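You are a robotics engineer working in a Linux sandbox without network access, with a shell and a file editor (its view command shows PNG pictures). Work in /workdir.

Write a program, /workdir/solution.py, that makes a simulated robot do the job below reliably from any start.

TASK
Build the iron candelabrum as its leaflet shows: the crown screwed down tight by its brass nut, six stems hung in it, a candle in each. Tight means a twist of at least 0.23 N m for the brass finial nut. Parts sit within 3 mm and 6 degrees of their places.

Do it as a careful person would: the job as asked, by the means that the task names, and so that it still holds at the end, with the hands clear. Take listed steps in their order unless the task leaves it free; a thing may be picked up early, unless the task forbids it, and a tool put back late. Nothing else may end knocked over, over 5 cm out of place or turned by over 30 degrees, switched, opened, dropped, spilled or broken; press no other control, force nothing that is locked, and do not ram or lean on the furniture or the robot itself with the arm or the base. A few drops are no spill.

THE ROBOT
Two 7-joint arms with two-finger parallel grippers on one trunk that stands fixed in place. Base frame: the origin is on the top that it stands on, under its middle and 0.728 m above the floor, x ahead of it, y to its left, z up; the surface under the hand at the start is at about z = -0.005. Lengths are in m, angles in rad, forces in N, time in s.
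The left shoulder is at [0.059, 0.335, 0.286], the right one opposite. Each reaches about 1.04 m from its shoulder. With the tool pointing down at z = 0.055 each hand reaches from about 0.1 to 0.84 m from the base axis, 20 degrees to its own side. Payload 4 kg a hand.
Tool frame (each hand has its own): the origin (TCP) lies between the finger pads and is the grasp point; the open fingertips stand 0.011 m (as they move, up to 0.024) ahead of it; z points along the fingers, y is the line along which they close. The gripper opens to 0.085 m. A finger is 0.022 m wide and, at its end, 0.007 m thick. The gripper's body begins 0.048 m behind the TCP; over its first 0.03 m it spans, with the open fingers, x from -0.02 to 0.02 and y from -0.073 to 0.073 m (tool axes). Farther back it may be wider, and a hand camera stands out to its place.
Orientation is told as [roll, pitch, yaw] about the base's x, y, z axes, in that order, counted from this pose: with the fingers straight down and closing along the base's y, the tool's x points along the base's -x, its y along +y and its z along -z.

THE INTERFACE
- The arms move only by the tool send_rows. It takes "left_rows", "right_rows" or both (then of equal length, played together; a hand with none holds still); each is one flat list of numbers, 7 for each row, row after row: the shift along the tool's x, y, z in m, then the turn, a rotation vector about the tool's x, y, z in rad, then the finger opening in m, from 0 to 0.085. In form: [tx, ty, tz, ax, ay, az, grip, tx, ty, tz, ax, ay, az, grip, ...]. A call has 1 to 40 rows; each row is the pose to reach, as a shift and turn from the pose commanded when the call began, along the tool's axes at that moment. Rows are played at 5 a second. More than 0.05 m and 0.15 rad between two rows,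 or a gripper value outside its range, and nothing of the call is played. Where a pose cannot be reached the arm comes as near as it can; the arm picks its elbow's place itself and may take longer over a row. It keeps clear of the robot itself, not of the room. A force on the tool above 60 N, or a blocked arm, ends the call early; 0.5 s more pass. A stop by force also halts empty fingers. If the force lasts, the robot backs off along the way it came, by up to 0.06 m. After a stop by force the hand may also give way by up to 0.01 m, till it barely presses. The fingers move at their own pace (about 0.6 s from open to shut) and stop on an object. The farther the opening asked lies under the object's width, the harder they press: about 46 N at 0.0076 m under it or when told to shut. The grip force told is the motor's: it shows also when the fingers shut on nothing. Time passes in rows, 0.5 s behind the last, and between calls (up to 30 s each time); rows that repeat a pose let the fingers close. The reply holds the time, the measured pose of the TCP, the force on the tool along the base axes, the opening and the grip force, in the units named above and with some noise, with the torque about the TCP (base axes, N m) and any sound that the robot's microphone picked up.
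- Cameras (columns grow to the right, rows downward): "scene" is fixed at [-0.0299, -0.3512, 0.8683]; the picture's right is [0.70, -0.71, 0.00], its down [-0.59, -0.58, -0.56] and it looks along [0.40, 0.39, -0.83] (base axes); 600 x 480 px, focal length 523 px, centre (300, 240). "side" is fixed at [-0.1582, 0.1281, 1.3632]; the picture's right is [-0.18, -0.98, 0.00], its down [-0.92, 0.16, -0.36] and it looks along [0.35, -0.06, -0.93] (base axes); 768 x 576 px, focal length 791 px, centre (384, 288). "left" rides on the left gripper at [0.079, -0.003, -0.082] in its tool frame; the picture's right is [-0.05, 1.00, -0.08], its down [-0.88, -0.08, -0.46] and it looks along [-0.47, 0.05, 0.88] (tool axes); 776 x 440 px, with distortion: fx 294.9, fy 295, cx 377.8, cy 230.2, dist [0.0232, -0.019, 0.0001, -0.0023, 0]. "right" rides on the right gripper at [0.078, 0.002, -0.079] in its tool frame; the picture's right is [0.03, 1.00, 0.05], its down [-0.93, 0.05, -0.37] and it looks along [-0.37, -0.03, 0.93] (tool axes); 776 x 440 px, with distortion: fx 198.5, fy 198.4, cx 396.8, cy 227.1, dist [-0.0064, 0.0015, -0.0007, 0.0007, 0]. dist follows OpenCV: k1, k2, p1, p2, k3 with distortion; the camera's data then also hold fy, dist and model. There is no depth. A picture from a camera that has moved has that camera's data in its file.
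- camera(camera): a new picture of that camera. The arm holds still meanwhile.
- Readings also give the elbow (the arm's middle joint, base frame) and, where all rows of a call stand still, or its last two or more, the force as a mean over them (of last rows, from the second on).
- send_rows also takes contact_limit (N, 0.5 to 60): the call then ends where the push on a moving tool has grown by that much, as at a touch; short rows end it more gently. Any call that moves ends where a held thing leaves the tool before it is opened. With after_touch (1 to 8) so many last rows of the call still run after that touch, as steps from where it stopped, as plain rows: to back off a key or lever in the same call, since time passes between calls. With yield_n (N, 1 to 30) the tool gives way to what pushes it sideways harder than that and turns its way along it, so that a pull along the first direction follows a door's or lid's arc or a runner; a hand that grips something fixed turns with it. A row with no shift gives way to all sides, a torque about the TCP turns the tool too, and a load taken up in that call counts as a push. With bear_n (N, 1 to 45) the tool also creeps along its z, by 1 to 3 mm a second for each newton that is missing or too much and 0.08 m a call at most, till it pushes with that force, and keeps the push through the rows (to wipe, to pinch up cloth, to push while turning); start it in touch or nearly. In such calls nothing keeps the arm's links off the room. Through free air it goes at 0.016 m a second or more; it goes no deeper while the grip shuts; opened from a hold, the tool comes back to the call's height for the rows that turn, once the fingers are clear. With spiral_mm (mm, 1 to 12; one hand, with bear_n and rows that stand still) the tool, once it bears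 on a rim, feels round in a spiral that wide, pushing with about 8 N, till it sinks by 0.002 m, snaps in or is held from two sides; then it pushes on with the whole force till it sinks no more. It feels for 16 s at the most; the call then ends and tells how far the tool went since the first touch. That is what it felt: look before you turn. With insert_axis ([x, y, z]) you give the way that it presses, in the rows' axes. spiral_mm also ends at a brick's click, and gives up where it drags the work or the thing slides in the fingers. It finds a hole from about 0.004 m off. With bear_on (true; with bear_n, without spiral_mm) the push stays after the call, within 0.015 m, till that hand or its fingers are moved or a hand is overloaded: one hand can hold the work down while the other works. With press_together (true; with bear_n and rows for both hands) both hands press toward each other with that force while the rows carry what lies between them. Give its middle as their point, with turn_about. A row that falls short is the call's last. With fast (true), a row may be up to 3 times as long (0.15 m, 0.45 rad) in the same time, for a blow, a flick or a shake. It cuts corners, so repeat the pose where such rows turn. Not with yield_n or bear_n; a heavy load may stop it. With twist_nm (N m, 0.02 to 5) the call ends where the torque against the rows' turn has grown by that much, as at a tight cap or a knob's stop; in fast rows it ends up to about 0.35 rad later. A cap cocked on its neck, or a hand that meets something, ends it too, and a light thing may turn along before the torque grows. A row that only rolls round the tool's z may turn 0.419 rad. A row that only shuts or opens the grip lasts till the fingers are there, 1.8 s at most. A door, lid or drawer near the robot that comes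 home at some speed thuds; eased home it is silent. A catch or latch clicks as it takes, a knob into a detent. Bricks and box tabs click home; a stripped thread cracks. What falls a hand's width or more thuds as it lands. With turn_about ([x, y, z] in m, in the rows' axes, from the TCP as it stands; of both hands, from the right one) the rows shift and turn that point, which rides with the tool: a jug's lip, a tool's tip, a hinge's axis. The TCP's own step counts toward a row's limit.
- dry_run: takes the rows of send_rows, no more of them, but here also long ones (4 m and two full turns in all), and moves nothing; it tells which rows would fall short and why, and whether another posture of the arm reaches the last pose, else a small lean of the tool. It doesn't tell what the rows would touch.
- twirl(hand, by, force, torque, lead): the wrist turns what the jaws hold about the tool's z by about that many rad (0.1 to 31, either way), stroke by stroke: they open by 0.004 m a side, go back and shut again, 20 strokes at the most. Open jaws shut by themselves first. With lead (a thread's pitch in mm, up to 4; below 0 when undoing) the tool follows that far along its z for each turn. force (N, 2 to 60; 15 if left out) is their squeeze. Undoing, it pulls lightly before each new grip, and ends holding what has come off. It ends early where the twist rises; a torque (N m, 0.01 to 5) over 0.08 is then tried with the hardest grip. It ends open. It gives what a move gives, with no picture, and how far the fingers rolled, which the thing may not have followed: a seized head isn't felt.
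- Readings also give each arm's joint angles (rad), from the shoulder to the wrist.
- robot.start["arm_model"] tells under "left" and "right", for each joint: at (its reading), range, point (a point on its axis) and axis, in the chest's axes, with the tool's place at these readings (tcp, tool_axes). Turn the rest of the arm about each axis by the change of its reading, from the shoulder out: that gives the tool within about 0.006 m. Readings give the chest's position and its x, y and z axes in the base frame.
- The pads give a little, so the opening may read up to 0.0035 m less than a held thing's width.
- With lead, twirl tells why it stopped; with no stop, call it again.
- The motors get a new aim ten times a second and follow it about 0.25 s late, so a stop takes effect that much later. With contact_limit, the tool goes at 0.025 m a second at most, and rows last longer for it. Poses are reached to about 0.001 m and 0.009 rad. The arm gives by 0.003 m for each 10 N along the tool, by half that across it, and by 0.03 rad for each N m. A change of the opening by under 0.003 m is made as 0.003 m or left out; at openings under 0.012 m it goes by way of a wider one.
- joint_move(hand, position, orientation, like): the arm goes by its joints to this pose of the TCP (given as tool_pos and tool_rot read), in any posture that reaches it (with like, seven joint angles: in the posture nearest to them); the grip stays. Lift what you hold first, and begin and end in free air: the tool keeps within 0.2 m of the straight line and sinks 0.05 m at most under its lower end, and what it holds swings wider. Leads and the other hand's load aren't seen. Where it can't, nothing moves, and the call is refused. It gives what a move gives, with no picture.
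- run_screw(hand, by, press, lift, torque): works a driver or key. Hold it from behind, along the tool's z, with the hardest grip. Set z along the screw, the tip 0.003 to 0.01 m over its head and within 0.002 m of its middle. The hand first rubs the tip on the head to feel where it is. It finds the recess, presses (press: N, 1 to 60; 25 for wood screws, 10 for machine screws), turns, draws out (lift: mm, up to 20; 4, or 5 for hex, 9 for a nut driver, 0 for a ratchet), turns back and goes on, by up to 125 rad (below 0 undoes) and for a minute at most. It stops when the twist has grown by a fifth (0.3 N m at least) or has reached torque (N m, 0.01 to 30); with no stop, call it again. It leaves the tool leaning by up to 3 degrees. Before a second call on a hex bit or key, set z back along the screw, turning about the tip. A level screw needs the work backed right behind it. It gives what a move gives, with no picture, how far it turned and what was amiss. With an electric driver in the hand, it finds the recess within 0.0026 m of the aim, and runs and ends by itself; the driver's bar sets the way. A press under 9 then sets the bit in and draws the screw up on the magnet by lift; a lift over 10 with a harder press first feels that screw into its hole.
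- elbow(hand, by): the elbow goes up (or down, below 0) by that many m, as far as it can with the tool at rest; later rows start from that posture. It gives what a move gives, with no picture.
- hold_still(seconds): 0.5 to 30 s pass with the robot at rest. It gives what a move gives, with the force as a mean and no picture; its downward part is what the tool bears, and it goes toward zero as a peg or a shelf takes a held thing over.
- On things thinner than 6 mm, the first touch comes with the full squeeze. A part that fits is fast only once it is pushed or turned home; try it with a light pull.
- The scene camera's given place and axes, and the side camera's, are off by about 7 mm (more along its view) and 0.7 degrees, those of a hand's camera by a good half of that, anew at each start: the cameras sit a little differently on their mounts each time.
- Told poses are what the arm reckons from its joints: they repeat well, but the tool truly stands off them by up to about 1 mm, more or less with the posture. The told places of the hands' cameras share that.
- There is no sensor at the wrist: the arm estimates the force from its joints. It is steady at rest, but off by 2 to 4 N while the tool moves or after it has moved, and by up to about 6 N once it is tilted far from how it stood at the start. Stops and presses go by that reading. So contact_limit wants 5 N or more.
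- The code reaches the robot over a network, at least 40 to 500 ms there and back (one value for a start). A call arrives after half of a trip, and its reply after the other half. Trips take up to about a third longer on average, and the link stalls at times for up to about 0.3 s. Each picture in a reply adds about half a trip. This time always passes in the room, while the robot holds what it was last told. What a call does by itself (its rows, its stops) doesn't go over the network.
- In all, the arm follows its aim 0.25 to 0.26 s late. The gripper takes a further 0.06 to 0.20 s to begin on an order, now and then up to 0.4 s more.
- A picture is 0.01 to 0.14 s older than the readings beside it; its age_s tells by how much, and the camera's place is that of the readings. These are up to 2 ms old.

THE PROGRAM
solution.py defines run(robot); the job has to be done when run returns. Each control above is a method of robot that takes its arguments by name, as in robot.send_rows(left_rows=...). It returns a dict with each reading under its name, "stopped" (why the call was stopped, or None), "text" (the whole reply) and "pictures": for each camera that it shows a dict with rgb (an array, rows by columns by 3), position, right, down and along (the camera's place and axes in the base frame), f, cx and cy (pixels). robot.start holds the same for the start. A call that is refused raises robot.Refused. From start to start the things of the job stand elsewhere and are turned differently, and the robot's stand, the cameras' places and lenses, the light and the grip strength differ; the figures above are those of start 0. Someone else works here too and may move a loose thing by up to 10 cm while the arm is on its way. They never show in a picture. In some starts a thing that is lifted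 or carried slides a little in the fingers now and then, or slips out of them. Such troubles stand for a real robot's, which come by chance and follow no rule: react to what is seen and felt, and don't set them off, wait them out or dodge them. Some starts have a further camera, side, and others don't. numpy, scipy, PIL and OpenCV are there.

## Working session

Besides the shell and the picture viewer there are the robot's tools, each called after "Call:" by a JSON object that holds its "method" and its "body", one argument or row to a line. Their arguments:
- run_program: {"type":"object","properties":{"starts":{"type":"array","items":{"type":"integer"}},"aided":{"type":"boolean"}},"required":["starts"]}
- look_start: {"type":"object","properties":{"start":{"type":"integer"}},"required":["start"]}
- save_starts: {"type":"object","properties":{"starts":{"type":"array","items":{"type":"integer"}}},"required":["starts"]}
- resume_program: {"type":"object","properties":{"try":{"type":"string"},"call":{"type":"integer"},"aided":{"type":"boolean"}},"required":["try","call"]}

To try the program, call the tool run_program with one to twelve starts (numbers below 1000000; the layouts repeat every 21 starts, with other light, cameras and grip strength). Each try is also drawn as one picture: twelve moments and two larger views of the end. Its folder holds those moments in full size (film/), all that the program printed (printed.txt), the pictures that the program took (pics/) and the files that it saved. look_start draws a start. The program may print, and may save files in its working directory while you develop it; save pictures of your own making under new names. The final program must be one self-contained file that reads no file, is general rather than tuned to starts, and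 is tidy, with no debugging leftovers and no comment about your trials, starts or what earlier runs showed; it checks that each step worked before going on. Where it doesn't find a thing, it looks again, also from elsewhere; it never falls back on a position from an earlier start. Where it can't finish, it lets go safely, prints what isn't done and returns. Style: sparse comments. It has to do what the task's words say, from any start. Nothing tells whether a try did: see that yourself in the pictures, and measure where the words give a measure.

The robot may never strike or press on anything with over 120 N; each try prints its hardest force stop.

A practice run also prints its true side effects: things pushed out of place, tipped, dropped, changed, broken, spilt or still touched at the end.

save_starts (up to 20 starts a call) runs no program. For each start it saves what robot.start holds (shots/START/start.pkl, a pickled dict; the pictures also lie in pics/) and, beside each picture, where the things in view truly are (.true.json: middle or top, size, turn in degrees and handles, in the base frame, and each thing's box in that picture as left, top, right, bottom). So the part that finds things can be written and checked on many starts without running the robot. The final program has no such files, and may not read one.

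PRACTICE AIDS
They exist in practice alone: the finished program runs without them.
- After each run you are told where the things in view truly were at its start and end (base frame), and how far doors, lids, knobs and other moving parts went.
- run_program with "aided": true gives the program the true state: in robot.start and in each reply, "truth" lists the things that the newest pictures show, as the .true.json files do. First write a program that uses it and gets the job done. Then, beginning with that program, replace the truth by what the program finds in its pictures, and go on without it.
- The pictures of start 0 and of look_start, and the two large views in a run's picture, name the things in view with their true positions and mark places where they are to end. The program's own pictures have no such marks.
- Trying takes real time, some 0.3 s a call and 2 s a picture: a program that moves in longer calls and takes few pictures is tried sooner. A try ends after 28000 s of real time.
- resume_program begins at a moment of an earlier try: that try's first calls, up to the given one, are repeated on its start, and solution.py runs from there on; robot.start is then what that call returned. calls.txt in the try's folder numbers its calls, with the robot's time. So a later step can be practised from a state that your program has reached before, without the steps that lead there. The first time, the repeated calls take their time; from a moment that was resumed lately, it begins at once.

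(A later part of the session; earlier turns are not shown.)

```bash
cd /workdir && ls && wc -l src/*.py && ls runs | tail -20 && cat dev/brief.sh
```

```text
dev
pics
runs
shots
solution.py
src
start0
v
   110 src/00_base.py
    78 src/10_kin.py
    86 src/15_hand.py
    86 src/20_view.py
   163 src/30_shape.py
    41 src/35_parts.py
   111 src/40_fit.py
    76 src/42_calib.py
    85 src/43_stereo.py
    82 src/45_find.py
   185 src/47_small.py
   116 src/55_bench.py
   172 src/60_arm.py
    49 src/70_plan.py
   151 src/72_grips.py
   110 src/80_look.py
   133 src/82_stock.py
   146 src/85_skills.py
   254 src/90_job.py
  2234 total
014_start2
015_start0
015_start14
015_start2
016_start14
016_start2
016_start3
016_start4
016_start5
016_start6
016_start7
016_start8
017_start14
017_start2
017_start3
017_start4
017_start5
017_start6
017_start7
017_start8
#!/bin/bash
# brief.sh run : only the notable lines
for d in /workdir/runs/$1*; do echo "== $d"; grep -v '^ *$' $d/printed.txt | grep -v '^    #.*!stopped in row [0-9]* ([a-z]* hand): TOUCH$' | awk '(/^    #/ && (!/!/ || /twirl/ && !/stopped|heard/)) || (/^   see/ && !/NOT SEEN/) || /^   held|^   inserted|^     [a-z]* \[/ && !/missing/ {next} {print}' | cut -c1-${2:-170}; done
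```

```bash
cd /workdir && dev/brief.sh 017_start8 200 | head -120
```

```text
== /workdir/runs/017_start8
 FOUND 
     strip [289.2 -241.2 -6.6] t0.0 m0.65 missing ['nut', 'stem', 'candle'] hints []
 FOUND missing ['nut', 'stem', 'candle'] hints []
 FOUND 
     candle [296.6 -117.2 0.0] t0.6 m0.61 missing [] hints []
STEP at call 48 t118 cpu26 [0, 0, 0, 0]
 GRASP crown [412.4 354.0 -6.0] t0.0 left cost 1.7 lean 0 w3/21 way [0.0 0.0 110.0]
 INSERT crown [340.4 54.1 118.1] t0.0 left cost 0.7 lean 0 w2/20 way [0.0 0.0 30.2]
STEP at call 69 t176 cpu28 [1, 0, 0, 0]
 GRASP nut [126.6 228.5 12.7] t90.4 right cost 5.6 lean 15 w32/50 way [0.0 0.0 110.0]
 LAY nut [255.4 294.1 9.9] t90.0 right cost 5.5 lean 3 w32/50 way [0.0 0.0 60.0]
STEP at call 90 t226 cpu32 [1, 0, 0, 0]
 GRASP nut [255.0 294.6 9.9] t90.1 left cost 2.8 lean 45 w32/43 way [0.0 0.0 110.0]
 INSERT nut [341.1 53.9 140.4] t0.0 left cost 3.5 lean 45 w32/50 way [0.0 0.0 8.6]
the nut did not find its seat
  askew nut [341.0 52.8 138.1] t0.0 m 0.54 0.57 0.58 0.77  TRUE [1.0 0.2 16.7] t1
 INSPECTED nut [340.6 53.5 174.1] t0.4 slid [-0.6 -0.1 0.3] m 0.43 0.43 0.42  TRUE [1.3 0.4 -0.3] t0
STEP at call 121 t300 cpu34 [1, 0, 0, 0]
 INSERT nut [340.9 52.7 140.9] t0.0 left cost 2.9 lean 44 w32/50 way [0.0 0.0 8.6]
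the nut did not find its seat
  askew nut [338.7 55.7 138.0] t0.2 m 0.52 0.53 0.52 0.77  TRUE [1.2 -0.7 18.8] t1
 INSPECTED nut [341.6 51.7 173.9] t0.7 slid [-0.9 -0.7 0.2] m 0.36 0.36 0.35  TRUE [0.4 -0.0 -0.1] t0
STEP at call 139 t339 cpu35 [1, 0, 0, 0]
 INSERT nut [338.5 55.9 141.1] t0.0 left cost 4.7 lean 44 w32/50 way [0.0 0.0 8.6]
the nut did not find its seat
  askew nut [338.9 57.8 137.5] t0.2 m 0.52 0.53 0.53 0.81  TRUE [-1.0 -0.7 18.3] t1
 INSPECTED nut [338.3 55.4 177.0] t0.7 slid [-0.5 0.4 0.2] m 0.40 0.41 0.41  TRUE [-1.1 -0.6 -0.2] t1
STEP at call 157 t383 cpu37 [1, 0, 0, 0]
 INSERT nut [338.7 58.0 140.3] t0.0 left cost 3.1 lean 44 w32/50 way [-0.0 0.0 8.6]
STEP at call 168 t404 cpu37 [1, 1, 0, 0]
 GRASP nut [337.5 59.1 140.2] t0.0 right cost 2.1 lean 0 w32/50 way [0.0 0.0 8.6]
    #183 twirl r t605 [336.9 59.1 163.1] F [ 2.  1. -0.] w48.4 !fingers rolled: 5.48 !strokes: 4 !stopped: the twist at the wrist rose to the torque asked for
the nut did not come tight
 FOUND missing [] hints []
STEP at call 198 t639 cpu41 [1, 1, 0, 0]
 GRASP nut [336.9 59.5 131.0] t0.0 right cost 2.5 lean 0 w32/44 way [-0.0 0.0 8.6]
    #207 twirl r t731 [337.9 58.9 159.1] F [-2.  2. -1.] w48.4 !fingers rolled: 0.611 !strokes: 2 !stopped: the twist at the wrist rose to the torque asked for
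STEP at call 210 t735 cpu42 [1, 1, 0, 0]
 GRASP stem [430.1 -167.7 9.0] t0.3 right cost 1.2 lean 0 w26/44 way [-0.0 0.4 84.0]
 INSERT stem [436.2 3.1 54.9] t0.0 right cost 1.2 lean 0 w26/45 way [-0.0 0.0 84.0]
the stem did not find its seat
  askew stem [435.5 -5.0 48.3] t0.4 m 0.52 0.53 0.52 0.34  TRUE [2.3 1.6 99.5] t1
 INSPECTED stem [436.8 3.1 165.6] t1.1 slid [0.6 0.5 -1.6] m 0.46 0.47 0.46  TRUE [0.3 -0.5 0.2] t1
STEP at call 235 t785 cpu45 [1, 1, 0, 0]
 INSERT stem [435.9 -3.7 54.7] t0.0 right cost 1.1 lean 1 w26/45 way [-0.0 0.0 84.0]
the stem did not find its seat
  askew stem [431.4 -9.6 47.9] t0.2 m 0.49 0.50 0.47 0.35  TRUE [1.4 0.5 99.9] t1
 INSPECTED stem [436.3 -3.5 163.6] t0.2 slid [1.2 0.7 -1.6] m 0.48 0.48 0.48  TRUE [-0.6 -1.5 -0.8] t0
STEP at call 254 t830 cpu46 [1, 1, 0, 0]
 INSERT stem [246.6 125.9 54.5] t0.0 right cost 1.2 lean 0 w26/45 way [-0.0 0.0 84.0]
the stem did not find its seat
  askew stem [247.8 126.9 48.0] t0.4 m 0.62 0.61 0.60 0.35  TRUE [-0.0 0.7 98.8] t0
 INSPECTED stem [246.8 124.2 164.9] t0.3 slid [-0.2 -0.6 -1.0] m 0.47 0.47 0.46  TRUE [0.5 0.6 -1.1] t0
STEP at call 271 t870 cpu47 [1, 1, 0, 0]
 INSERT stem [233.9 14.2 54.5] t0.0 right cost 1.3 lean 1 w26/45 way [-0.0 0.0 84.0]
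the stem did not find its seat
  askew stem [235.0 13.0 47.8] t0.3 m 0.62 0.61 0.61 0.35  TRUE [-0.7 1.0 98.0] t0
 INSPECTED stem [232.8 13.4 165.0] t0.5 slid [-1.1 0.2 -0.6] m 0.51 0.51 0.51  TRUE [1.1 0.1 -1.2] t0
STEP at call 286 t903 cpu49 [1, 1, 0, 0]
  REFUSED joint_move it found no way there; nothing moved {'hand': 'right', 'position': [0.58, 0.432, 0.336], 'orientation': [1.416, 1.008, -0.282], 'like': [0.612, 1.115, -0.427, 0.897, 1.461, -0.525
 LAY stem [284.8 384.7 -2.2] t75.6 right cost 15.1 lean 74 w26/34 way [0.0 0.0 60.0]
   see stem [285.1 384.6 -2.2] t75.6 moved [-3.2 2.8 1.4] m0.25 n1 NOT SEEN  TRUE [4.7 5.5 1.0] t76
the stem is not where it should be
 FOUND 
     stem [284.0 385.2 -0.2] t76.1 m0.60 missing [] hints []
STEP at call 316 t985 cpu55 [1, 1, 0, 0]
 GRASP stem [501.7 -171.4 9.0] t0.1 right cost 1.7 lean 0 w26/44 way [-0.0 -0.1 84.0]
 INSERT stem [247.2 127.9 55.3] t0.1 right cost 1.6 lean 0 w25/43 way [-0.0 0.0 84.0]
the stem did not find its seat
  askew stem [248.1 128.1 49.1] t0.4 m 0.55 0.54 0.53 0.29  TRUE [-0.7 0.7 97.7] t1
 INSPECTED stem [248.1 129.1 166.2] t0.6 slid [0.5 0.6 -1.5] m 0.50 0.50 0.50  TRUE [-0.6 -0.5 -0.4] t0
STEP at call 345 t1065 cpu59 [1, 1, 0, 0]
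 INSERT stem [247.2 128.3 54.9] t0.3 right cost 1.3 lean 0 w25/43 way [-0.0 0.0 84.0]
the stem did not find its seat
  askew stem [248.9 132.1 48.5] t0.1 m 0.56 0.58 0.58 0.34  TRUE [1.1 -1.9 97.3] t1
 INSPECTED stem [245.8 128.5 163.5] t0.6 slid [-0.9 -0.5 -0.3] m 0.47 0.47 0.47  TRUE [0.6 -0.7 -0.7] t0
STEP at call 364 t1115 cpu61 [1, 1, 0, 0]
 INSERT stem [249.2 131.2 54.7] t0.9 right cost 1.6 lean 0 w25/42 way [-0.0 0.0 84.0]
the stem did not find its seat
Not done: 6 x stem not in place; 6 x candle not in place
END t1135 cpu62 calls 371 pics 105
```

```bash
cd /workdir && cat src/00_base.py src/35_parts.py src/55_bench.py
```

```text
"""Builds the iron candelabrum: crown, brass nut, six stems, six candles."""
import copy
import functools
import itertools
from dataclasses import dataclass, field

import cv2
import numpy as np
from scipy import fft, ndimage, optimize, spatial
from scipy.spatial.transform import Rotation

EX, EY, EZ = np.eye(3)
TOOL_DOWN = np.diag([-1.0, 1.0, -1.0])
WIDE = 0.085


# ---------------------------------------------------------------- geometry

def norm(v):
    return np.linalg.norm(v, axis=-1)


def unit(v):
    v = np.asarray(v, float)
    return v / np.maximum(norm(v), 1e-12)[..., None]


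def rot(vector):
    return cv2.Rodrigues(np.asarray(vector, float))[0]


def rotvec(R):
    return Rotation.from_matrix(R).as_rotvec()


def pose(R=np.eye(3), p=(0, 0, 0)):
    T = np.eye(4)
    T[:3, :3], T[:3, 3] = R, p
    return T


def inverse(T):
    return pose(T[:3, :3].T, -T[:3, :3].T @ T[:3, 3])


def carry(T, points):
    return np.asarray(points) @ T[:3, :3].T + T[:3, 3]


def shifted(T, by):
    return pose(T[:3, :3], T[:3, 3] + by)


def turned(T, vector, about):
    R = rot(vector)
    return pose(R @ T[:3, :3], about + R @ (T[:3, 3] - about))


def between(A, B, share):
    turn = rotvec(A[:3, :3].T @ B[:3, :3])
    return pose(A[:3, :3] @ rot(turn * share), A[:3, 3] + share * (B[:3, 3] - A[:3, 3]))


def apart(A, B):
    return norm(A[:3, 3] - B[:3, 3]), norm(rotvec(A[:3, :3].T @ B[:3, :3]))


def heading(angle):
    return np.stack([np.cos(angle), np.sin(angle), np.zeros_like(angle)], -1)


def wrap(angle):
    return (angle + np.pi) % (2 * np.pi) - np.pi


def angle_of(a, b):
    return float(np.arccos(np.clip(unit(a) @ unit(b), -1, 1)))


def swing(a, b):
    """Rotation vector of the shortest turn that takes direction a to b."""
    normal = np.cross(a, b)
    if norm(normal) < 1e-9:
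        normal = np.cross(a, EX if abs(a[0]) < 0.9 else EY)
    return unit(normal) * angle_of(a, b)


def along_axis(axis, p):
    return pose(rot(swing(EZ, unit(axis))), p)


def voxels(points, size):
    cells = np.floor(points / size).astype(np.int64) + 2 ** 15
    return points[np.unique(cells @ (2 ** 32, 2 ** 16, 1), return_index=True)[1]]


def tool_down(p, yaw):
    return pose(rot(EZ * yaw) @ TOOL_DOWN, p)


def from_readings(position, angles):
    return pose(Rotation.from_euler('xyz', angles).as_matrix() @ TOOL_DOWN, position)


def as_angles(T):
    R = T[:3, :3] @ TOOL_DOWN
    return [float(np.arctan2(R[2, 1], R[2, 2])), float(-np.arcsin(np.clip(R[2, 0], -1, 1))),
            float(np.arctan2(R[1, 0], R[0, 0]))]


def arc(radius, height, start, end, count):
    return [(radius * np.cos(a), height + radius * np.sin(a)) for a in np.radians(np.linspace(start, end, count))]


def tube(inner, outer, height, at=(0, 0, 0)):
    return Lathe([(inner, 0), (outer, 0), (outer, height), (inner, height), (inner, 0)], at)


# Nominal measures of the kit; one size factor, found in the pictures, scales them all.
COLLAR_TOP, STUD_TOP = 0.1204, 0.1458
HUB_TOP, EYE_TOP, RING_TOP, RING_RADIUS = 0.0113, 0.0154, 0.0268, 0.0740
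NUT_START, NUT_TRAVEL, PITCH = 0.0045, 0.0096, 0.00125
STEM_SEAT, CUP_FLOOR, CUP_TOP = 0.0776, 0.0897, 0.111
RACK_TOP, STRIP_TOP, STRIP_FLOOR = 0.092, 0.0233, 0.0057
EYES = 0.1111 * heading(np.arange(6) * np.pi / 3)
RACK_HOLES = np.array([(0.0696 * i, 0.0348 * j, RACK_TOP) for i in (-1, 0, 1) for j in (-1, 1)])
STRIP_HOLES = np.array([(0.0483 * (i - 2.5), 0, STRIP_FLOOR) for i in range(6)])

FOOT = Shape('foot', [Lathe([(0, 0), (72.2, 0), (72.2, 10), (19.5, 24.5), (8.95, 36.4), *arc(14.5, 72.8, -51, 51, 6),
                             (8.95, 111.4), (17.3, 116.5), (17.3, 120.4), (3.7, 120.4), (3.7, 145.8), (0, 145.8)])], 0.003)
CROWN = Shape('crown', [tube(72.3, 76.5, 26.8), tube(4.26, 17.35, 11.3)] + [tube(6.37, 10.03, 15.4, at) for at in EYES]
              + [Bar((17, -2.25, 0), (101.5, 2.25, 6.4), k * np.pi / 3) for k in range(6)], 0.005)
NUT = Shape('nut', [Lathe([(0, 0), (11.4, 0), (11.4, 3.5), (15.4, 3.5), (15.4, 17.2), (5.6, 21.8), (8.9, 28.2),
                           (8.9, 31.2), (1, 45), (0, 45)])], 0.002, gloss=0.015)
STEM = Shape('stem', [Lathe([(0, 0), *arc(4.9, 4.9, -60, 50, 4), (5.75, 60.2), (5.75, 77.6), (9.9, 77.6), (9.9, 82.3),
                             (25.9, 87.7), (25.9, 89.9), (12.65, 89.7), (12.65, 111), (10.03, 111), (10.03, 89.7),
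                             (0, 89.7)])], 0.0025, 0.08)
CANDLE = Shape('candle', [Lathe([(0, 0), (9.65, 0), (9.65, 83), (1.2, 91.5), (0, 91.5)])], 0.002, gloss=0.06)
RACK = Shape('rack', [Bar((-106.2, -59.8, 79), (106.2, 59.8, 92)), Bar((-106.2, -59.8, 0), (-93.1, 59.8, 79.6)),
                      Bar((93.1, -59.8, 0), (106.2, 59.8, 79.6))], 0.008)
STRIP = Shape('strip', [Bar((-144.9, -21.2, 0), (144.9, 21.2, 23.3))], 0.008)

COUNTS = {FOOT: 1, CROWN: 1, RACK: 1, STRIP: 1, NUT: 1, STEM: 6, CANDLE: 6}
# What carries each part and where: in the kit, and in the finished candelabrum.
HOLES = {STEM: (RACK, RACK_HOLES - EZ * STEM_SEAT), CANDLE: (STRIP, STRIP_HOLES)}
SEATS = {CROWN: (FOOT, [EZ * COLLAR_TOP]), NUT: (CROWN, [EZ * (HUB_TOP + NUT_TRAVEL)]),
         STEM: (CROWN, EYES + EZ * (EYE_TOP - STEM_SEAT)), CANDLE: (STEM, [EZ * CUP_FLOOR])}
# How far each part goes down from where it first meets its seat.
ENTRY = {CROWN: STUD_TOP - COLLAR_TOP, NUT: NUT_START, STEM: STEM_SEAT, CANDLE: CUP_TOP - CUP_FLOOR}


# ---------------------------------------------------------------- what is known of the workplace

AREA = (-0.15, -0.9), (0.85, 0.8)
TALLEST = 0.35


class Bench:
    """Ghosts are things that may or may not be there: the arms keep clear of them too."""

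    def __init__(self):
        self.table, self.wall, self.size = 0.0, None, 1.0
        self.things, self.ghosts = [], []
        self.depths = []
        self.surface = self.clutter = np.zeros((0, 3))
        self.cells = Grid(*AREA, 0.02)
        self.unseen = np.full(self.cells.points.shape[:2], TALLEST)

    def all(self, shape):
        return [thing for thing in self.things if thing.shape is shape]

    def the(self, shape):
        return next(iter(self.all(shape)), None)

    def seats(self, shape):
        """Where things of this shape belong, as far as what carries them is in place: pairs of seat and carrier."""
        if shape is FOOT:
            return [(foot, None) for foot in self.all(FOOT)]
        below, spots = SEATS.get(shape, (FOOT, ()))
        return [(Thing(shape, carrier.T @ pose(p=spot * self.size), self.size), carrier) for carrier in self.mounted(below) for spot in spots]

    def mounted(self, shape):
        seats = self.seats(shape)
        return [thing for thing in self.all(shape) if any(thing.is_at(seat, 0.016 if shape is NUT else 0.006) for seat, _ in seats)]

    def free_seats(self, shape):
        mounted = self.mounted(shape)
        return [(seat, carrier) for seat, carrier in self.seats(shape) if not any(thing.is_at(seat, 0.02) for thing in mounted)]

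    def assembly(self):
        return [thing for shape in (FOOT, *SEATS) for thing in self.mounted(shape)]

    def holes(self, shape):
        """Where things of this shape stand in the kit as it is laid out."""
        holder, spots = HOLES.get(shape, (None, ()))
        return [(Thing(shape, carrier.T @ pose(p=spot * self.size), self.size), carrier) for carrier in self.all(holder) for spot in spots]

    def empty_places(self, shape):
        return [place for place, _ in self.holes(shape) + self.seats(shape) if not any(thing.is_at(place, 0.022) for thing in self.things)]

    def extent(self, margin):
        points = np.vstack([thing.points()[:, :2] for thing in self.things + self.ghosts])
        return np.maximum(points.min(axis=0) - margin, AREA[0]), np.minimum(points.max(axis=0) + margin, AREA[1])

    def correct(self, thing, found):
        """Moves a thing to where it was found; the candelabrum moves as a whole."""
        change = found.T @ inverse(thing.T)
        whole = thing.shape in (FOOT, CROWN) and thing in self.assembly()
        for part in self.assembly() if whole else [thing]:
            part.T = change @ part.T

    def add(self, thing):
        self.things.append(thing)
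        if len(self.all(thing.shape)) == COUNTS[thing.shape]:
            self.ghosts = [ghost for ghost in self.ghosts if ghost.shape is not thing.shape]

    def lose(self, thing):
        """Gives up a thing that is not where it was, with all that it carried."""
        for other in [other for other in self.things if self.socket(other) is thing]:
            self.lose(other)
        self.things.remove(thing)
        self.ghosts.append(thing)

    def loose(self, shape):
        mounted = self.mounted(shape)
        return [thing for thing in self.all(shape) if thing not in mounted]

    def solid(self, without=()):
        return np.vstack([thing.points() for thing in self.things + self.ghosts if thing not in without] + [self.clutter])

    def socket(self, thing):
        """What the thing is stuck in or on, if anything."""
        places = self.holes(thing.shape) + self.seats(thing.shape)
        return next((carrier for place, carrier in places if thing.is_at(place, 0.022)), None)

    def chart(self, depths):
        """Notes the surfaces, and up to which height each cell of the top may hide something."""
        self.depths += depths
        self.surface = surfaces(self.depths)
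        self.wall = wall_plane(self.surface) or self.wall
        space = Grid((*AREA[0], 0.03), (*AREA[1], TALLEST), 0.02).points
        agree, deny, _ = poll(self.depths, space.reshape(-1, 3))
        clear = ((deny >= 2) & (deny > agree)).reshape(space.shape[:3])
        self.unseen = ndimage.median_filter(np.where(clear, space[..., 2], TALLEST).min(axis=2), 3)
        self.sift()

    def sift(self):
        """Keeps as clutter the surfaces that the table, the wall and the known things do not explain."""
        points = self.surface[self.surface[:, 2] > self.table + 0.018]
        if self.wall:
            points = points[points @ self.wall[0] < self.wall[1] - 0.025]
        away = np.ones(len(points))
        if self.things:
            away = spatial.cKDTree(np.vstack([t.points() for t in self.things])).query(points, distance_upper_bound=0.1)[0]
        points, away = points[away > 0.014], away[away > 0.014]
        cells = tuple(((points - points.min(axis=0, initial=0)) / 0.01).astype(int).T)
        filled = np.zeros([c.max(initial=0) + 1 for c in cells], bool)
        filled[cells] = True
        labels = ndimage.label(filled, np.ones((3, 3, 3)))[0][cells]
        self.clutter = points[np.bincount(labels, away > 0.04)[labels] >= 12]

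    def strangeness(self, balls):
        """How deep each set of balls dips into space that was never seen."""
        heights = ndimage.map_coordinates(self.unseen, self.cells.index(balls[..., :2]), order=1, cval=TALLEST)
        return 100 * np.sum(np.clip(heights - 0.03 - balls[..., 2] + balls[..., 3], 0, 0.1) * (balls[..., 3] + 0.002), -1)
```

```bash
cd /workdir && cat src/85_skills.py src/90_job.py
```

```text
# ---------------------------------------------------------------- handling the parts

class Fitter(Surveyor):
    def __init__(self, robot):
        super().__init__(robot)
        self.visit, self.failed = None, []
        self.tight = False

    def shunned(self, arm, tools):
        """The extra cost of tool poses like those at which something went wrong."""
        cost = np.zeros(len(tools))
        for visit in self.failed:
            alike = (norm(tools[:, :3, 3] - visit.tool[:3, 3]) < 0.03) & (np.sum(tools[:, :3, :3] * visit.tool[:3, :3], (1, 2)) > 2.7)
            cost += 4 * alike * (visit.arm is arm)
        return cost

    def expect(self, thing, views):
        if not self.confirm(thing, views):
            self.bench.lose(thing)
            raise Trouble(f'the {thing.shape.name} is not where it should be')

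    def grasp(self, visit):
        """Closes the fingers on a thing and returns it as it sits between them."""
        arm, thing, self.visit = visit.arm, visit.site.thing, visit
        grip = inverse(thing.T) @ visit.tool
        arm.fingers(visit.opening)
        self.travel(arm, shifted(visit.tool, visit.empty), visit.first)
        arm.way_out, views = [arm.T], []
        for share in (0.45, 0):
            views.append(self.snap(arm))
            self.expect(thing, views)
            arm.glide(shifted(thing.T @ grip, visit.empty * share), 0.005, contact_limit=8)
        arm.fingers(visit.grip.width - 0.0045 if thing.shape is CANDLE else 0, 2)
        if not max(visit.grip.width - 0.0035, 0.0007) < arm.width < visit.grip.width + 0.0035:
            arm.fingers(visit.opening)
            raise Trouble(f'the fingers missed the {thing.shape.name}')
        off = (inverse(arm.T) @ thing.T @ grip)[:3, 3]
        return thing.moved(arm.T @ shifted(inverse(grip), off * (1, 0, 1)))

    def take(self, visit):
        arm, thing = visit.arm, self.grasp(visit)
        arm.hold(thing)
        self.bench.things.remove(visit.site.thing)
        start = arm.T
        for shift in visit.loaded:
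            if arm.line(shifted(start, shift), 0.005, contact_limit=15):
                arm.line(start, 0.005, contact_limit=25)
                self.let_go(arm, thing, visit)
                raise Trouble(f'the {thing.shape.name} is caught')
        arm.way_out = []

    def check_load(self, arm):
        """Sees how the part sits in the hand now."""
        view, guess = self.snap(arm), arm.held
        fits = [fit_held(guess, view, self.bench.things, *give) for give in ((0.001, 0.0007), (0.002, 0.006), (0.007, 0.009))]
        best = int(np.argmax([found.match - 0.05 * k for k, found in enumerate(fits)]))
        if fits[best].match > FAINT:
            arm.hold(fits[best])
        if best == 2 or 0 < fits[best].match < FAINT:
            raise Askew(f'the {guess.shape.name} has moved in the fingers')
        return view

    def inspect(self, arm):
        """Has the other hand look from both sides at the part that this one holds."""
        across, middle = arm.T[:3, 1] * np.sign(arm.T[:3, 1] @ (self.other(arm).chain.shoulder - arm.T[:3, 3])), arm.held.points().mean(axis=0)
        views = [view for turn in (-0.5, 0.5) for view in self.look(middle, np.arctan2(across[1], across[0]) + turn, 1.2, 0.24, close=True)]
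        views.append(self.snap(arm))
        fits = [fit(arm.held, views, np.array([give, 0.0007, give, 0.02, 25 * give, 0.02, 0]), self.bench.things, arm.T[:3, :3], arm.T[:3, 3], 3)
                for give in (0.003, 0.007, 0.014)]
        arm.hold(max(fits, key=lambda found: found.match))

    def put(self, arm, goals):
        """Puts the held part down at the best of the goals. Returns whether there was a way."""
        self.visit = visit = best_visit(self.reach(arm), goals, Grip(inverse(arm.load.T), arm.width), arm.q, False, self.shunned)
        if visit:
            self.travel(arm, shifted(visit.tool, visit.loaded[-1]), visit.first)
            arm.way_out = [arm.T]
            self.let_go(arm, self.insert(arm, visit.site) if visit.site.carrier else self.lay(arm, visit.site.thing), visit)
        return bool(visit)

    def let_go(self, arm, thing, visit):
        if thing not in self.bench.things:
            self.bench.add(thing)
        arm.load, arm.way_out = None, [shifted(arm.T, visit.empty)]
        arm.fingers(visit.opening, 2)
        arm.glide(arm.way_out[0], 0.012)
        arm.way_out = []
        self.expect(thing, [self.snap(arm)])

    @staticmethod
    def aim(arm, bottom, axis):
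        """The tool pose that gives the held part this bottom and axis."""
        held = arm.held
        return shifted(turned(arm.T, swing(held.axis, axis), held.at(0)), bottom - held.at(0))

    def lay(self, arm, goal):
        self.check_load(arm)
        T = self.aim(arm, goal.at(0), goal.axis)
        arm.glide(shifted(T, EZ * 0.025), 0.015)
        if not arm.line(shifted(T, -EZ * 0.008), 0.003, contact_limit=5) or arm.T[2, 3] > T[2, 3] + 0.008:
            raise Trouble(f'the {goal.shape.name} did not come to lie on the table')
        return arm.held.moved(shifted(T @ arm.load.T, (arm.T[:3, 3] - T[:3, 3]) * (1, 1, 0)))

    def insert(self, arm, site):
        """Lowers the held part into its seat by eye and by touch."""
        shape, carrier = site.thing.shape, site.carrier
        spot, entry = carry(inverse(carrier.T), site.thing.at(0)), ENTRY[shape] * carrier.size

        def above(height):
            return self.aim(arm, carry(carrier.T, spot + EZ * entry) + EZ * (height - entry), EZ)

        def off():
            return arm.held.at(0) - carry(carrier.T, spot)

        def press(force, rows, **options):
            arm.line(arm.T, rest=rows, bear_n=force, insert_axis=(-arm.T[2, :3]).tolist(), **options)

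        for gap, within in ((0.011, 0.003), (0.006, 0.0008)):
            self.expect(carrier, [self.check_load(arm)])
            arm.glide(above(entry + gap), 0.005, within, contact_limit=7)
        touched = arm.line(above(-0.006), 0.004 if shape is STEM else 0.002, contact_limit=6)
        if touched and off()[2] > 0.5 * entry:
            press(6, 2, spiral_mm=3.5)
        for force in (6, 12, 20):
            if norm(off()[:2]) < 0.006 and (-0.004 if force == 6 and shape is CANDLE else 0.002) < off()[2] < 0.7 * entry:
                press(force, int(8 + off()[2] / 0.003))
        if norm(off()[:2]) > 0.006 or abs(off()[2]) > min(0.6 * entry, 0.005):
            arm.way_out.insert(0, shifted(arm.T, EZ * (arm.way_out[0][2, 3] - arm.T[2, 3])))
            raise Askew(f'the {shape.name} did not find its seat')
        return arm.held.moved(pose((above(0) @ arm.load.T)[:3, :3], carry(carrier.T, spot)))

    def tighten(self, visit):
        """Screws the nut down from where it stands on the stud."""
        arm, nut, crown = visit.arm, visit.site.thing, visit.site.carrier
        self.grasp(visit)
        lowest = arm.T[2, 3] - (nut.at(0) - crown.at(HUB_TOP))[2]
        stopped = None
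        while not stopped and arm.T[2, 3] > lowest - 0.004:
            stopped = arm.read(self.robot.twirl(hand=arm.name, by=14, force=20, lead=1000 * PITCH, torque=0.36))
        self.tight = 'twist' in (stopped or '') and arm.T[2, 3] < lowest + 0.003
        nut.T = pose(p=crown.at(HUB_TOP) + EZ * (arm.T[2, 3] - lowest) * (not self.tight))
        self.let_go(arm, nut, visit)
        if not self.tight:
            raise Trouble('the nut did not come tight')


# ---------------------------------------------------------------- the job

CROWN_YAWS = np.arange(6) * np.pi / 18


class Builder(Fitter):
    def __init__(self, robot):
        super().__init__(robot)
        self.trunk = np.vstack([MAST_BALLS] + [arm.column for arm in self.arms])
        self.foot_place = self.crown_place = np.zeros(3)
        self.seat_tries = self.detours = 0

    def crown_and_stems(self, centre, yaw):
        size = self.bench.size
        crown = Thing(CROWN, pose(rot(EZ * yaw), centre + EZ * COLLAR_TOP * size), size)
        return [crown] + [Thing(STEM, crown.T @ pose(p=spot * size), size) for spot in SEATS[STEM][1]]

    def crowding(self, reach, centre, yaw):
        """How little room the candelabrum, and a hand over each of its eyes, would have there."""
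        parts = self.crown_and_stems(centre, yaw)
        hands = np.array([beads(stem.at(STEM_SEAT + 0.1), stem.at(STEM_SEAT + 0.3), 0.05) for stem in parts[1:]])
        gap = reach.room(np.vstack([part.balls() for part in parts]))
        covered = sum(max(0.155 * thing.size - norm((thing.at(0) - centre)[:2]), 0) for shape in HOLES for thing in self.bench.all(shape) if thing.axis[2] > 0.9)
        return 1500 * max(0.008 - gap, 0) + 60 * np.maximum(0.01 - reach.room(hands), 0).sum() + 150 * covered

    def room_round(self, foot):
        return Reach(self.arms[0], self.bench, self.trunk, [foot, self.bench.the(CROWN)])

    def better_place(self, foot):
        """A small shift of the foot, if the candelabrum would not fit where it stands."""
        reach = self.room_round(foot)

        def cost(shift):
            return min(self.crowding(reach, foot.at(0) + shift, yaw) for yaw in CROWN_YAWS) + 40 * norm(shift)

        staying = cost(np.zeros(3))
        shifts = [length * way for length in (0.025, 0.042) for way in heading(np.arange(12) * np.pi / 6)] if staying > 3 else []
        shifts = [shift for shift in shifts if reach.room(foot.moved(shifted(foot.T, shift + EZ * 0.004)).balls()) > 0.008]
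        shift = min(shifts, key=cost, default=np.zeros(3))
        return shift if cost(shift) < staying - 2 else None

    def shift_foot(self, shift):
        foot = self.bench.the(FOOT)
        visit = self.plan(foot, [Site(foot.moved(shifted(foot.T, shift)), [(0, [EZ * 0.006])])])[1]
        if visit:
            self.grasp(visit)
            arm, start = visit.arm, visit.arm.T
            for by in (EZ * 0.012, EZ * 0.012 + shift):
                if arm.line(shifted(start, by), 0.005):
                    break
            shift = (arm.T[:3, 3] - start[:3, 3]) * (1, 1, 0)
            arm.line(shifted(start, shift), 0.003)
            foot.T = shifted(foot.T, shift)
            self.foot_place = foot.at(0)
            self.let_go(arm, foot, visit)
        self.foot_place = foot.at(0)
        return True

    def goals(self, shape):
        bench = self.bench
        seats = [seat for seat, _ in bench.free_seats(shape)]
        if shape is CROWN and seats:
            foot = bench.the(FOOT)
            reach = self.room_round(foot)
            return [site_of(seats[0].moved(pose(rot(EZ * yaw), seats[0].at(0))), bench, self.crowding(reach, foot.at(0), yaw)) for yaw in CROWN_YAWS]
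        sites = [site_of(seat, bench) for seat in seats]
        if shape is STEM and any(stem.axis[2] < 0.9 for stem in bench.loose(STEM)):
            # Eyes that a tilted hand can reach are kept for the stems that lie.
            reach = Reach(self.arms[0], bench, self.trunk, bench.assembly())
            for site in sites:
                cup = site.thing.at(CUP_TOP)
                out = unit((cup - site.carrier.at(0)) * (1, 1, 0)) + 0.3 * EZ
                spans = [norm(cup + 0.3 * out - arm.chain.shoulder) for arm in self.arms]
                site.cost = 2 * (reach.room(beads(cup + 0.1 * out, cup + 0.3 * out, 0.045)) > 0) * (1 + 0.5 * (min(spans) > 0.28))
        return sites

    def free_spots(self, thing):
        bench, foot = self.bench, self.foot_place
        spots = Grid((*(foot[:2] - 0.5), bench.table), (*(foot[:2] + 0.5), bench.table), 0.025).points.reshape(-1, 3)
        taken = np.vstack([bench.solid([thing]), foot + 1.1 * EYES]
                          + [base * (1, 1, 0) + 0.6 * EYES for base in (EZ, *(arm.chain.shoulder for arm in self.arms))])
        room = spatial.cKDTree(taken[:, :2]).query(spots[:, :2])[0]
        top = spatial.cKDTree(bench.surface[abs(bench.surface[:, 2] - bench.table) < 0.007])
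        solid = np.mean(top.query(spots[:, None] + np.vstack([0.3 * EYES, 0.8 * EYES]))[0] < 0.015, axis=1)
        solid[norm(spots - self.crown_place) < 0.1] = 1
        worth = np.minimum(room, 0.14) + 0.15 * solid - 0.12 * norm(spots - foot) - 0.12 * norm(spots - 0.33 * EX)
        worth -= room < (0.13 if thing.shape is CROWN else 0.06)
        chosen = []
        for _ in range(4):
            chosen.append(spots[worth.argmax()])
            worth[norm(spots - chosen[-1]) < 0.07] -= 0.5
        return chosen

    def parking(self, thing):
        """Free places on the table, with poses from which the thing is easy to take."""
        shape, sites = thing.shape, []
        rise = 0.2495 * (shape is STEM)
        lying = np.sqrt(1 - rise ** 2) * heading(np.arange(8) * np.pi / 4) + rise * EZ
        axes = [*lying] * (shape is not CROWN) + [EZ] * (shape is not STEM)
        reaches = [self.reach(arm, [thing]) for arm in self.arms]
        for (rank, spot), axis in itertools.product(enumerate(self.free_spots(thing)), axes):
            goal = thing.moved(along_axis(axis, spot - axis * shape.points[:, 2].mean()))
            site = Site(goal.moved(shifted(goal.T, EZ * (self.bench.table - goal.points()[:, 2].min()))), [(0, [EZ * 0.06])])
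            standing = axis[2] == 1
            grips = [grip for grip in grips_for(shape, thing.size) if abs(lean(grip.tool) - (0 if standing else np.pi / 4)) < 0.1]
            site.cost = min(self.effort(reaches, site, grips), 20) + 0.3 * rank + (not standing) * (8 if shape is CANDLE else 1)
            sites.append(site)
        return sorted(sites, key=lambda site: site.cost)[:16]

    def effort(self, reaches, site, grips):
        """The least cost of taking a thing from a site."""
        least = np.inf
        for grip, reach in itertools.product(grips, reaches):
            visit = best_visit(reach, [site], grip, self.rest[reach.arm], True, self.shunned, least - grip.cost)
            least = visit.cost + grip.cost if visit else least
        return least

    def plan(self, thing, goals, firm=True):
        grips = [grip for grip in grips_for(thing.shape, thing.size) if grip.firm or not firm]
        return best_transfer([self.reach(arm, [thing]) for arm in self.arms], site_of(thing, self.bench), goals, grips, self.shunned)

    def move(self, visit, goals):
        if visit:
            to_seat = bool(goals[0].carrier)
            self.seat_tries, self.detours = 3 * to_seat, 0 if to_seat else self.detours + 1
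            self.take(visit)
            self.put(visit.arm, goals)
        return bool(visit)

    def park(self, thing):
        goals = self.parking(thing)
        return self.move(self.plan(thing, goals, firm=False)[1], goals)

    def mount(self, shape):
        """Brings one more part of this shape to its seat, or nearer to it. Returns whether there was a way."""
        bench, goals = self.bench, self.goals(shape)
        loose = sorted(bench.loose(shape), key=lambda thing: (thing.axis[2] < 0.9, bool(bench.socket(thing)), norm(thing.at(0) - self.foot_place)))
        options, floor = [], min(goal.cost for goal in goals)
        for thing in loose:
            cost, visit = self.plan(thing, goals)
            options.append((cost - floor, visit, goals))
            if cost - floor < 7:
                break
        for thing in loose if min(option[0] for option in options) > 10 and self.detours < 5 else ():
            parking = self.parking(thing)
            cost, visit = self.plan(thing, parking, firm=False)
            options.append((cost + 3 + 5 * self.detours, visit, parking))
        return self.move(*min(options, key=lambda option: option[0])[1:])

    def shut_in(self):
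        """The loose parts that would be much harder to take once the crown and the stems are up."""
        bench, found = self.bench, []
        crown = min(self.goals(CROWN), key=lambda site: site.cost).thing
        parts = self.crown_and_stems(crown.at(-COLLAR_TOP), np.arctan2(crown.T[1, 0], crown.T[0, 0]))
        for thing in bench.things:
            if thing.shape in PROBES and norm(thing.points()[:, :2] - crown.at(0)[:2]).min() < 0.18:
                later = copy.copy(bench)
                later.ghosts = parts[:1] if thing.shape is NUT or (thing.shape is STEM and thing.axis[2] > 0.9) else parts
                now, then = (self.effort([Reach(arm, state, self.body(arm, True), [thing]) for arm in self.arms], site_of(thing, state),
                                         grips_for(thing.shape, thing.size)) for state in (bench, later))
                if then > now + 4:
                    found.append(thing)
        return found

    def chores(self):
        """What has to be done before the crown goes on."""
        foot = self.bench.the(FOOT)
        if norm(foot.at(0) - self.foot_place) > 0.015:
            shift = self.better_place(foot)
            if shift is not None:
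                return [functools.partial(self.shift_foot, shift)]
            self.foot_place = foot.at(0)
        return [functools.partial(self.park, thing) for thing in self.shut_in() if self.detours < 4]

    def screw_down(self):
        nut = self.bench.the(NUT)
        # The wrist needs room to roll: neither close to its shoulder nor far from it.
        for arm in sorted(self.arms, key=lambda arm: abs(norm((nut.at(0) - arm.chain.shoulder)[:2]) - 0.44)):
            visit = best_visit(self.reach(arm, [nut]), [site_of(nut, self.bench)], grips_for(NUT, nut.size)[0], arm.q, True, self.shunned)
            if visit:
                self.tighten(visit)
                return True
        return False

    def unload(self, arm):
        """Seats the part that is still in the hand or, failing that, puts it on the table."""
        shape = arm.load.shape
        self.seat_tries -= 1
        ready = self.seat_tries >= 0 and self.bench.the(FOOT) and not (shape is CROWN and self.chores())
        if not (ready and self.put(arm, self.goals(shape)) or self.put(arm, self.parking(arm.held))):
            raise NoWay(f'no place for the {shape.name}')
        return True

    def step(self):
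        """Does the next thing that the leaflet asks for. Returns False when nothing more can be done."""
        bench = self.bench
        for arm in self.arms:
            if arm.load:
                return self.unload(arm)
        if bench.free_seats(CROWN) and any(chore() for chore in self.chores()):
            return True
        for shape in SEATS:
            if bench.free_seats(shape) and bench.loose(shape) and self.mount(shape):
                return True
            if shape is NUT and not self.tight:
                return bool(bench.mounted(NUT)) and self.screw_down()
        return False

    def recover(self, trouble):
        """Backs off, and looks at whatever the trouble has put in doubt."""
        for arm in self.arms:
            while arm.way_out:
                arm.line(arm.way_out.pop(0), 0.01)
        if self.visit and self.visit not in self.failed:
            self.failed.append(self.visit)
        if isinstance(trouble, Askew):
            self.inspect(self.visit.arm)
        elif not isinstance(trouble, NoWay):
            self.review(self.visit.arm.T[:3, 3] if self.visit else self.foot_place)

    def undone(self):
        short = [f'{COUNTS[shape] - len(self.bench.mounted(shape))} x {shape.name} not in place' for shape in SEATS
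                 if len(self.bench.mounted(shape)) < COUNTS[shape]]
        return short + ['the nut is not tight'] * (not self.tight)

    def build(self):
        self.survey()
        for crown in self.bench.all(CROWN):
            self.crown_place = crown.at(0)
        self.work()

    def work(self):
        pending, troubles, checked = None, 0, False
        while troubles < 12:
            try:
                if pending:
                    self.recover(pending)
                    pending = None
                if self.step():
                    self.visit, checked = None, False
                elif checked:
                    return
                else:
                    self.review(self.foot_place)
                    checked = True
            except Trouble as trouble:
                print(trouble)
                pending, troubles = trouble, troubles + 1


def run(robot):
    builder = Builder(robot)
    builder.build()
    print('Not done: ' + '; '.join(builder.undone()) if builder.undone() else 'The candelabrum is built.')
```

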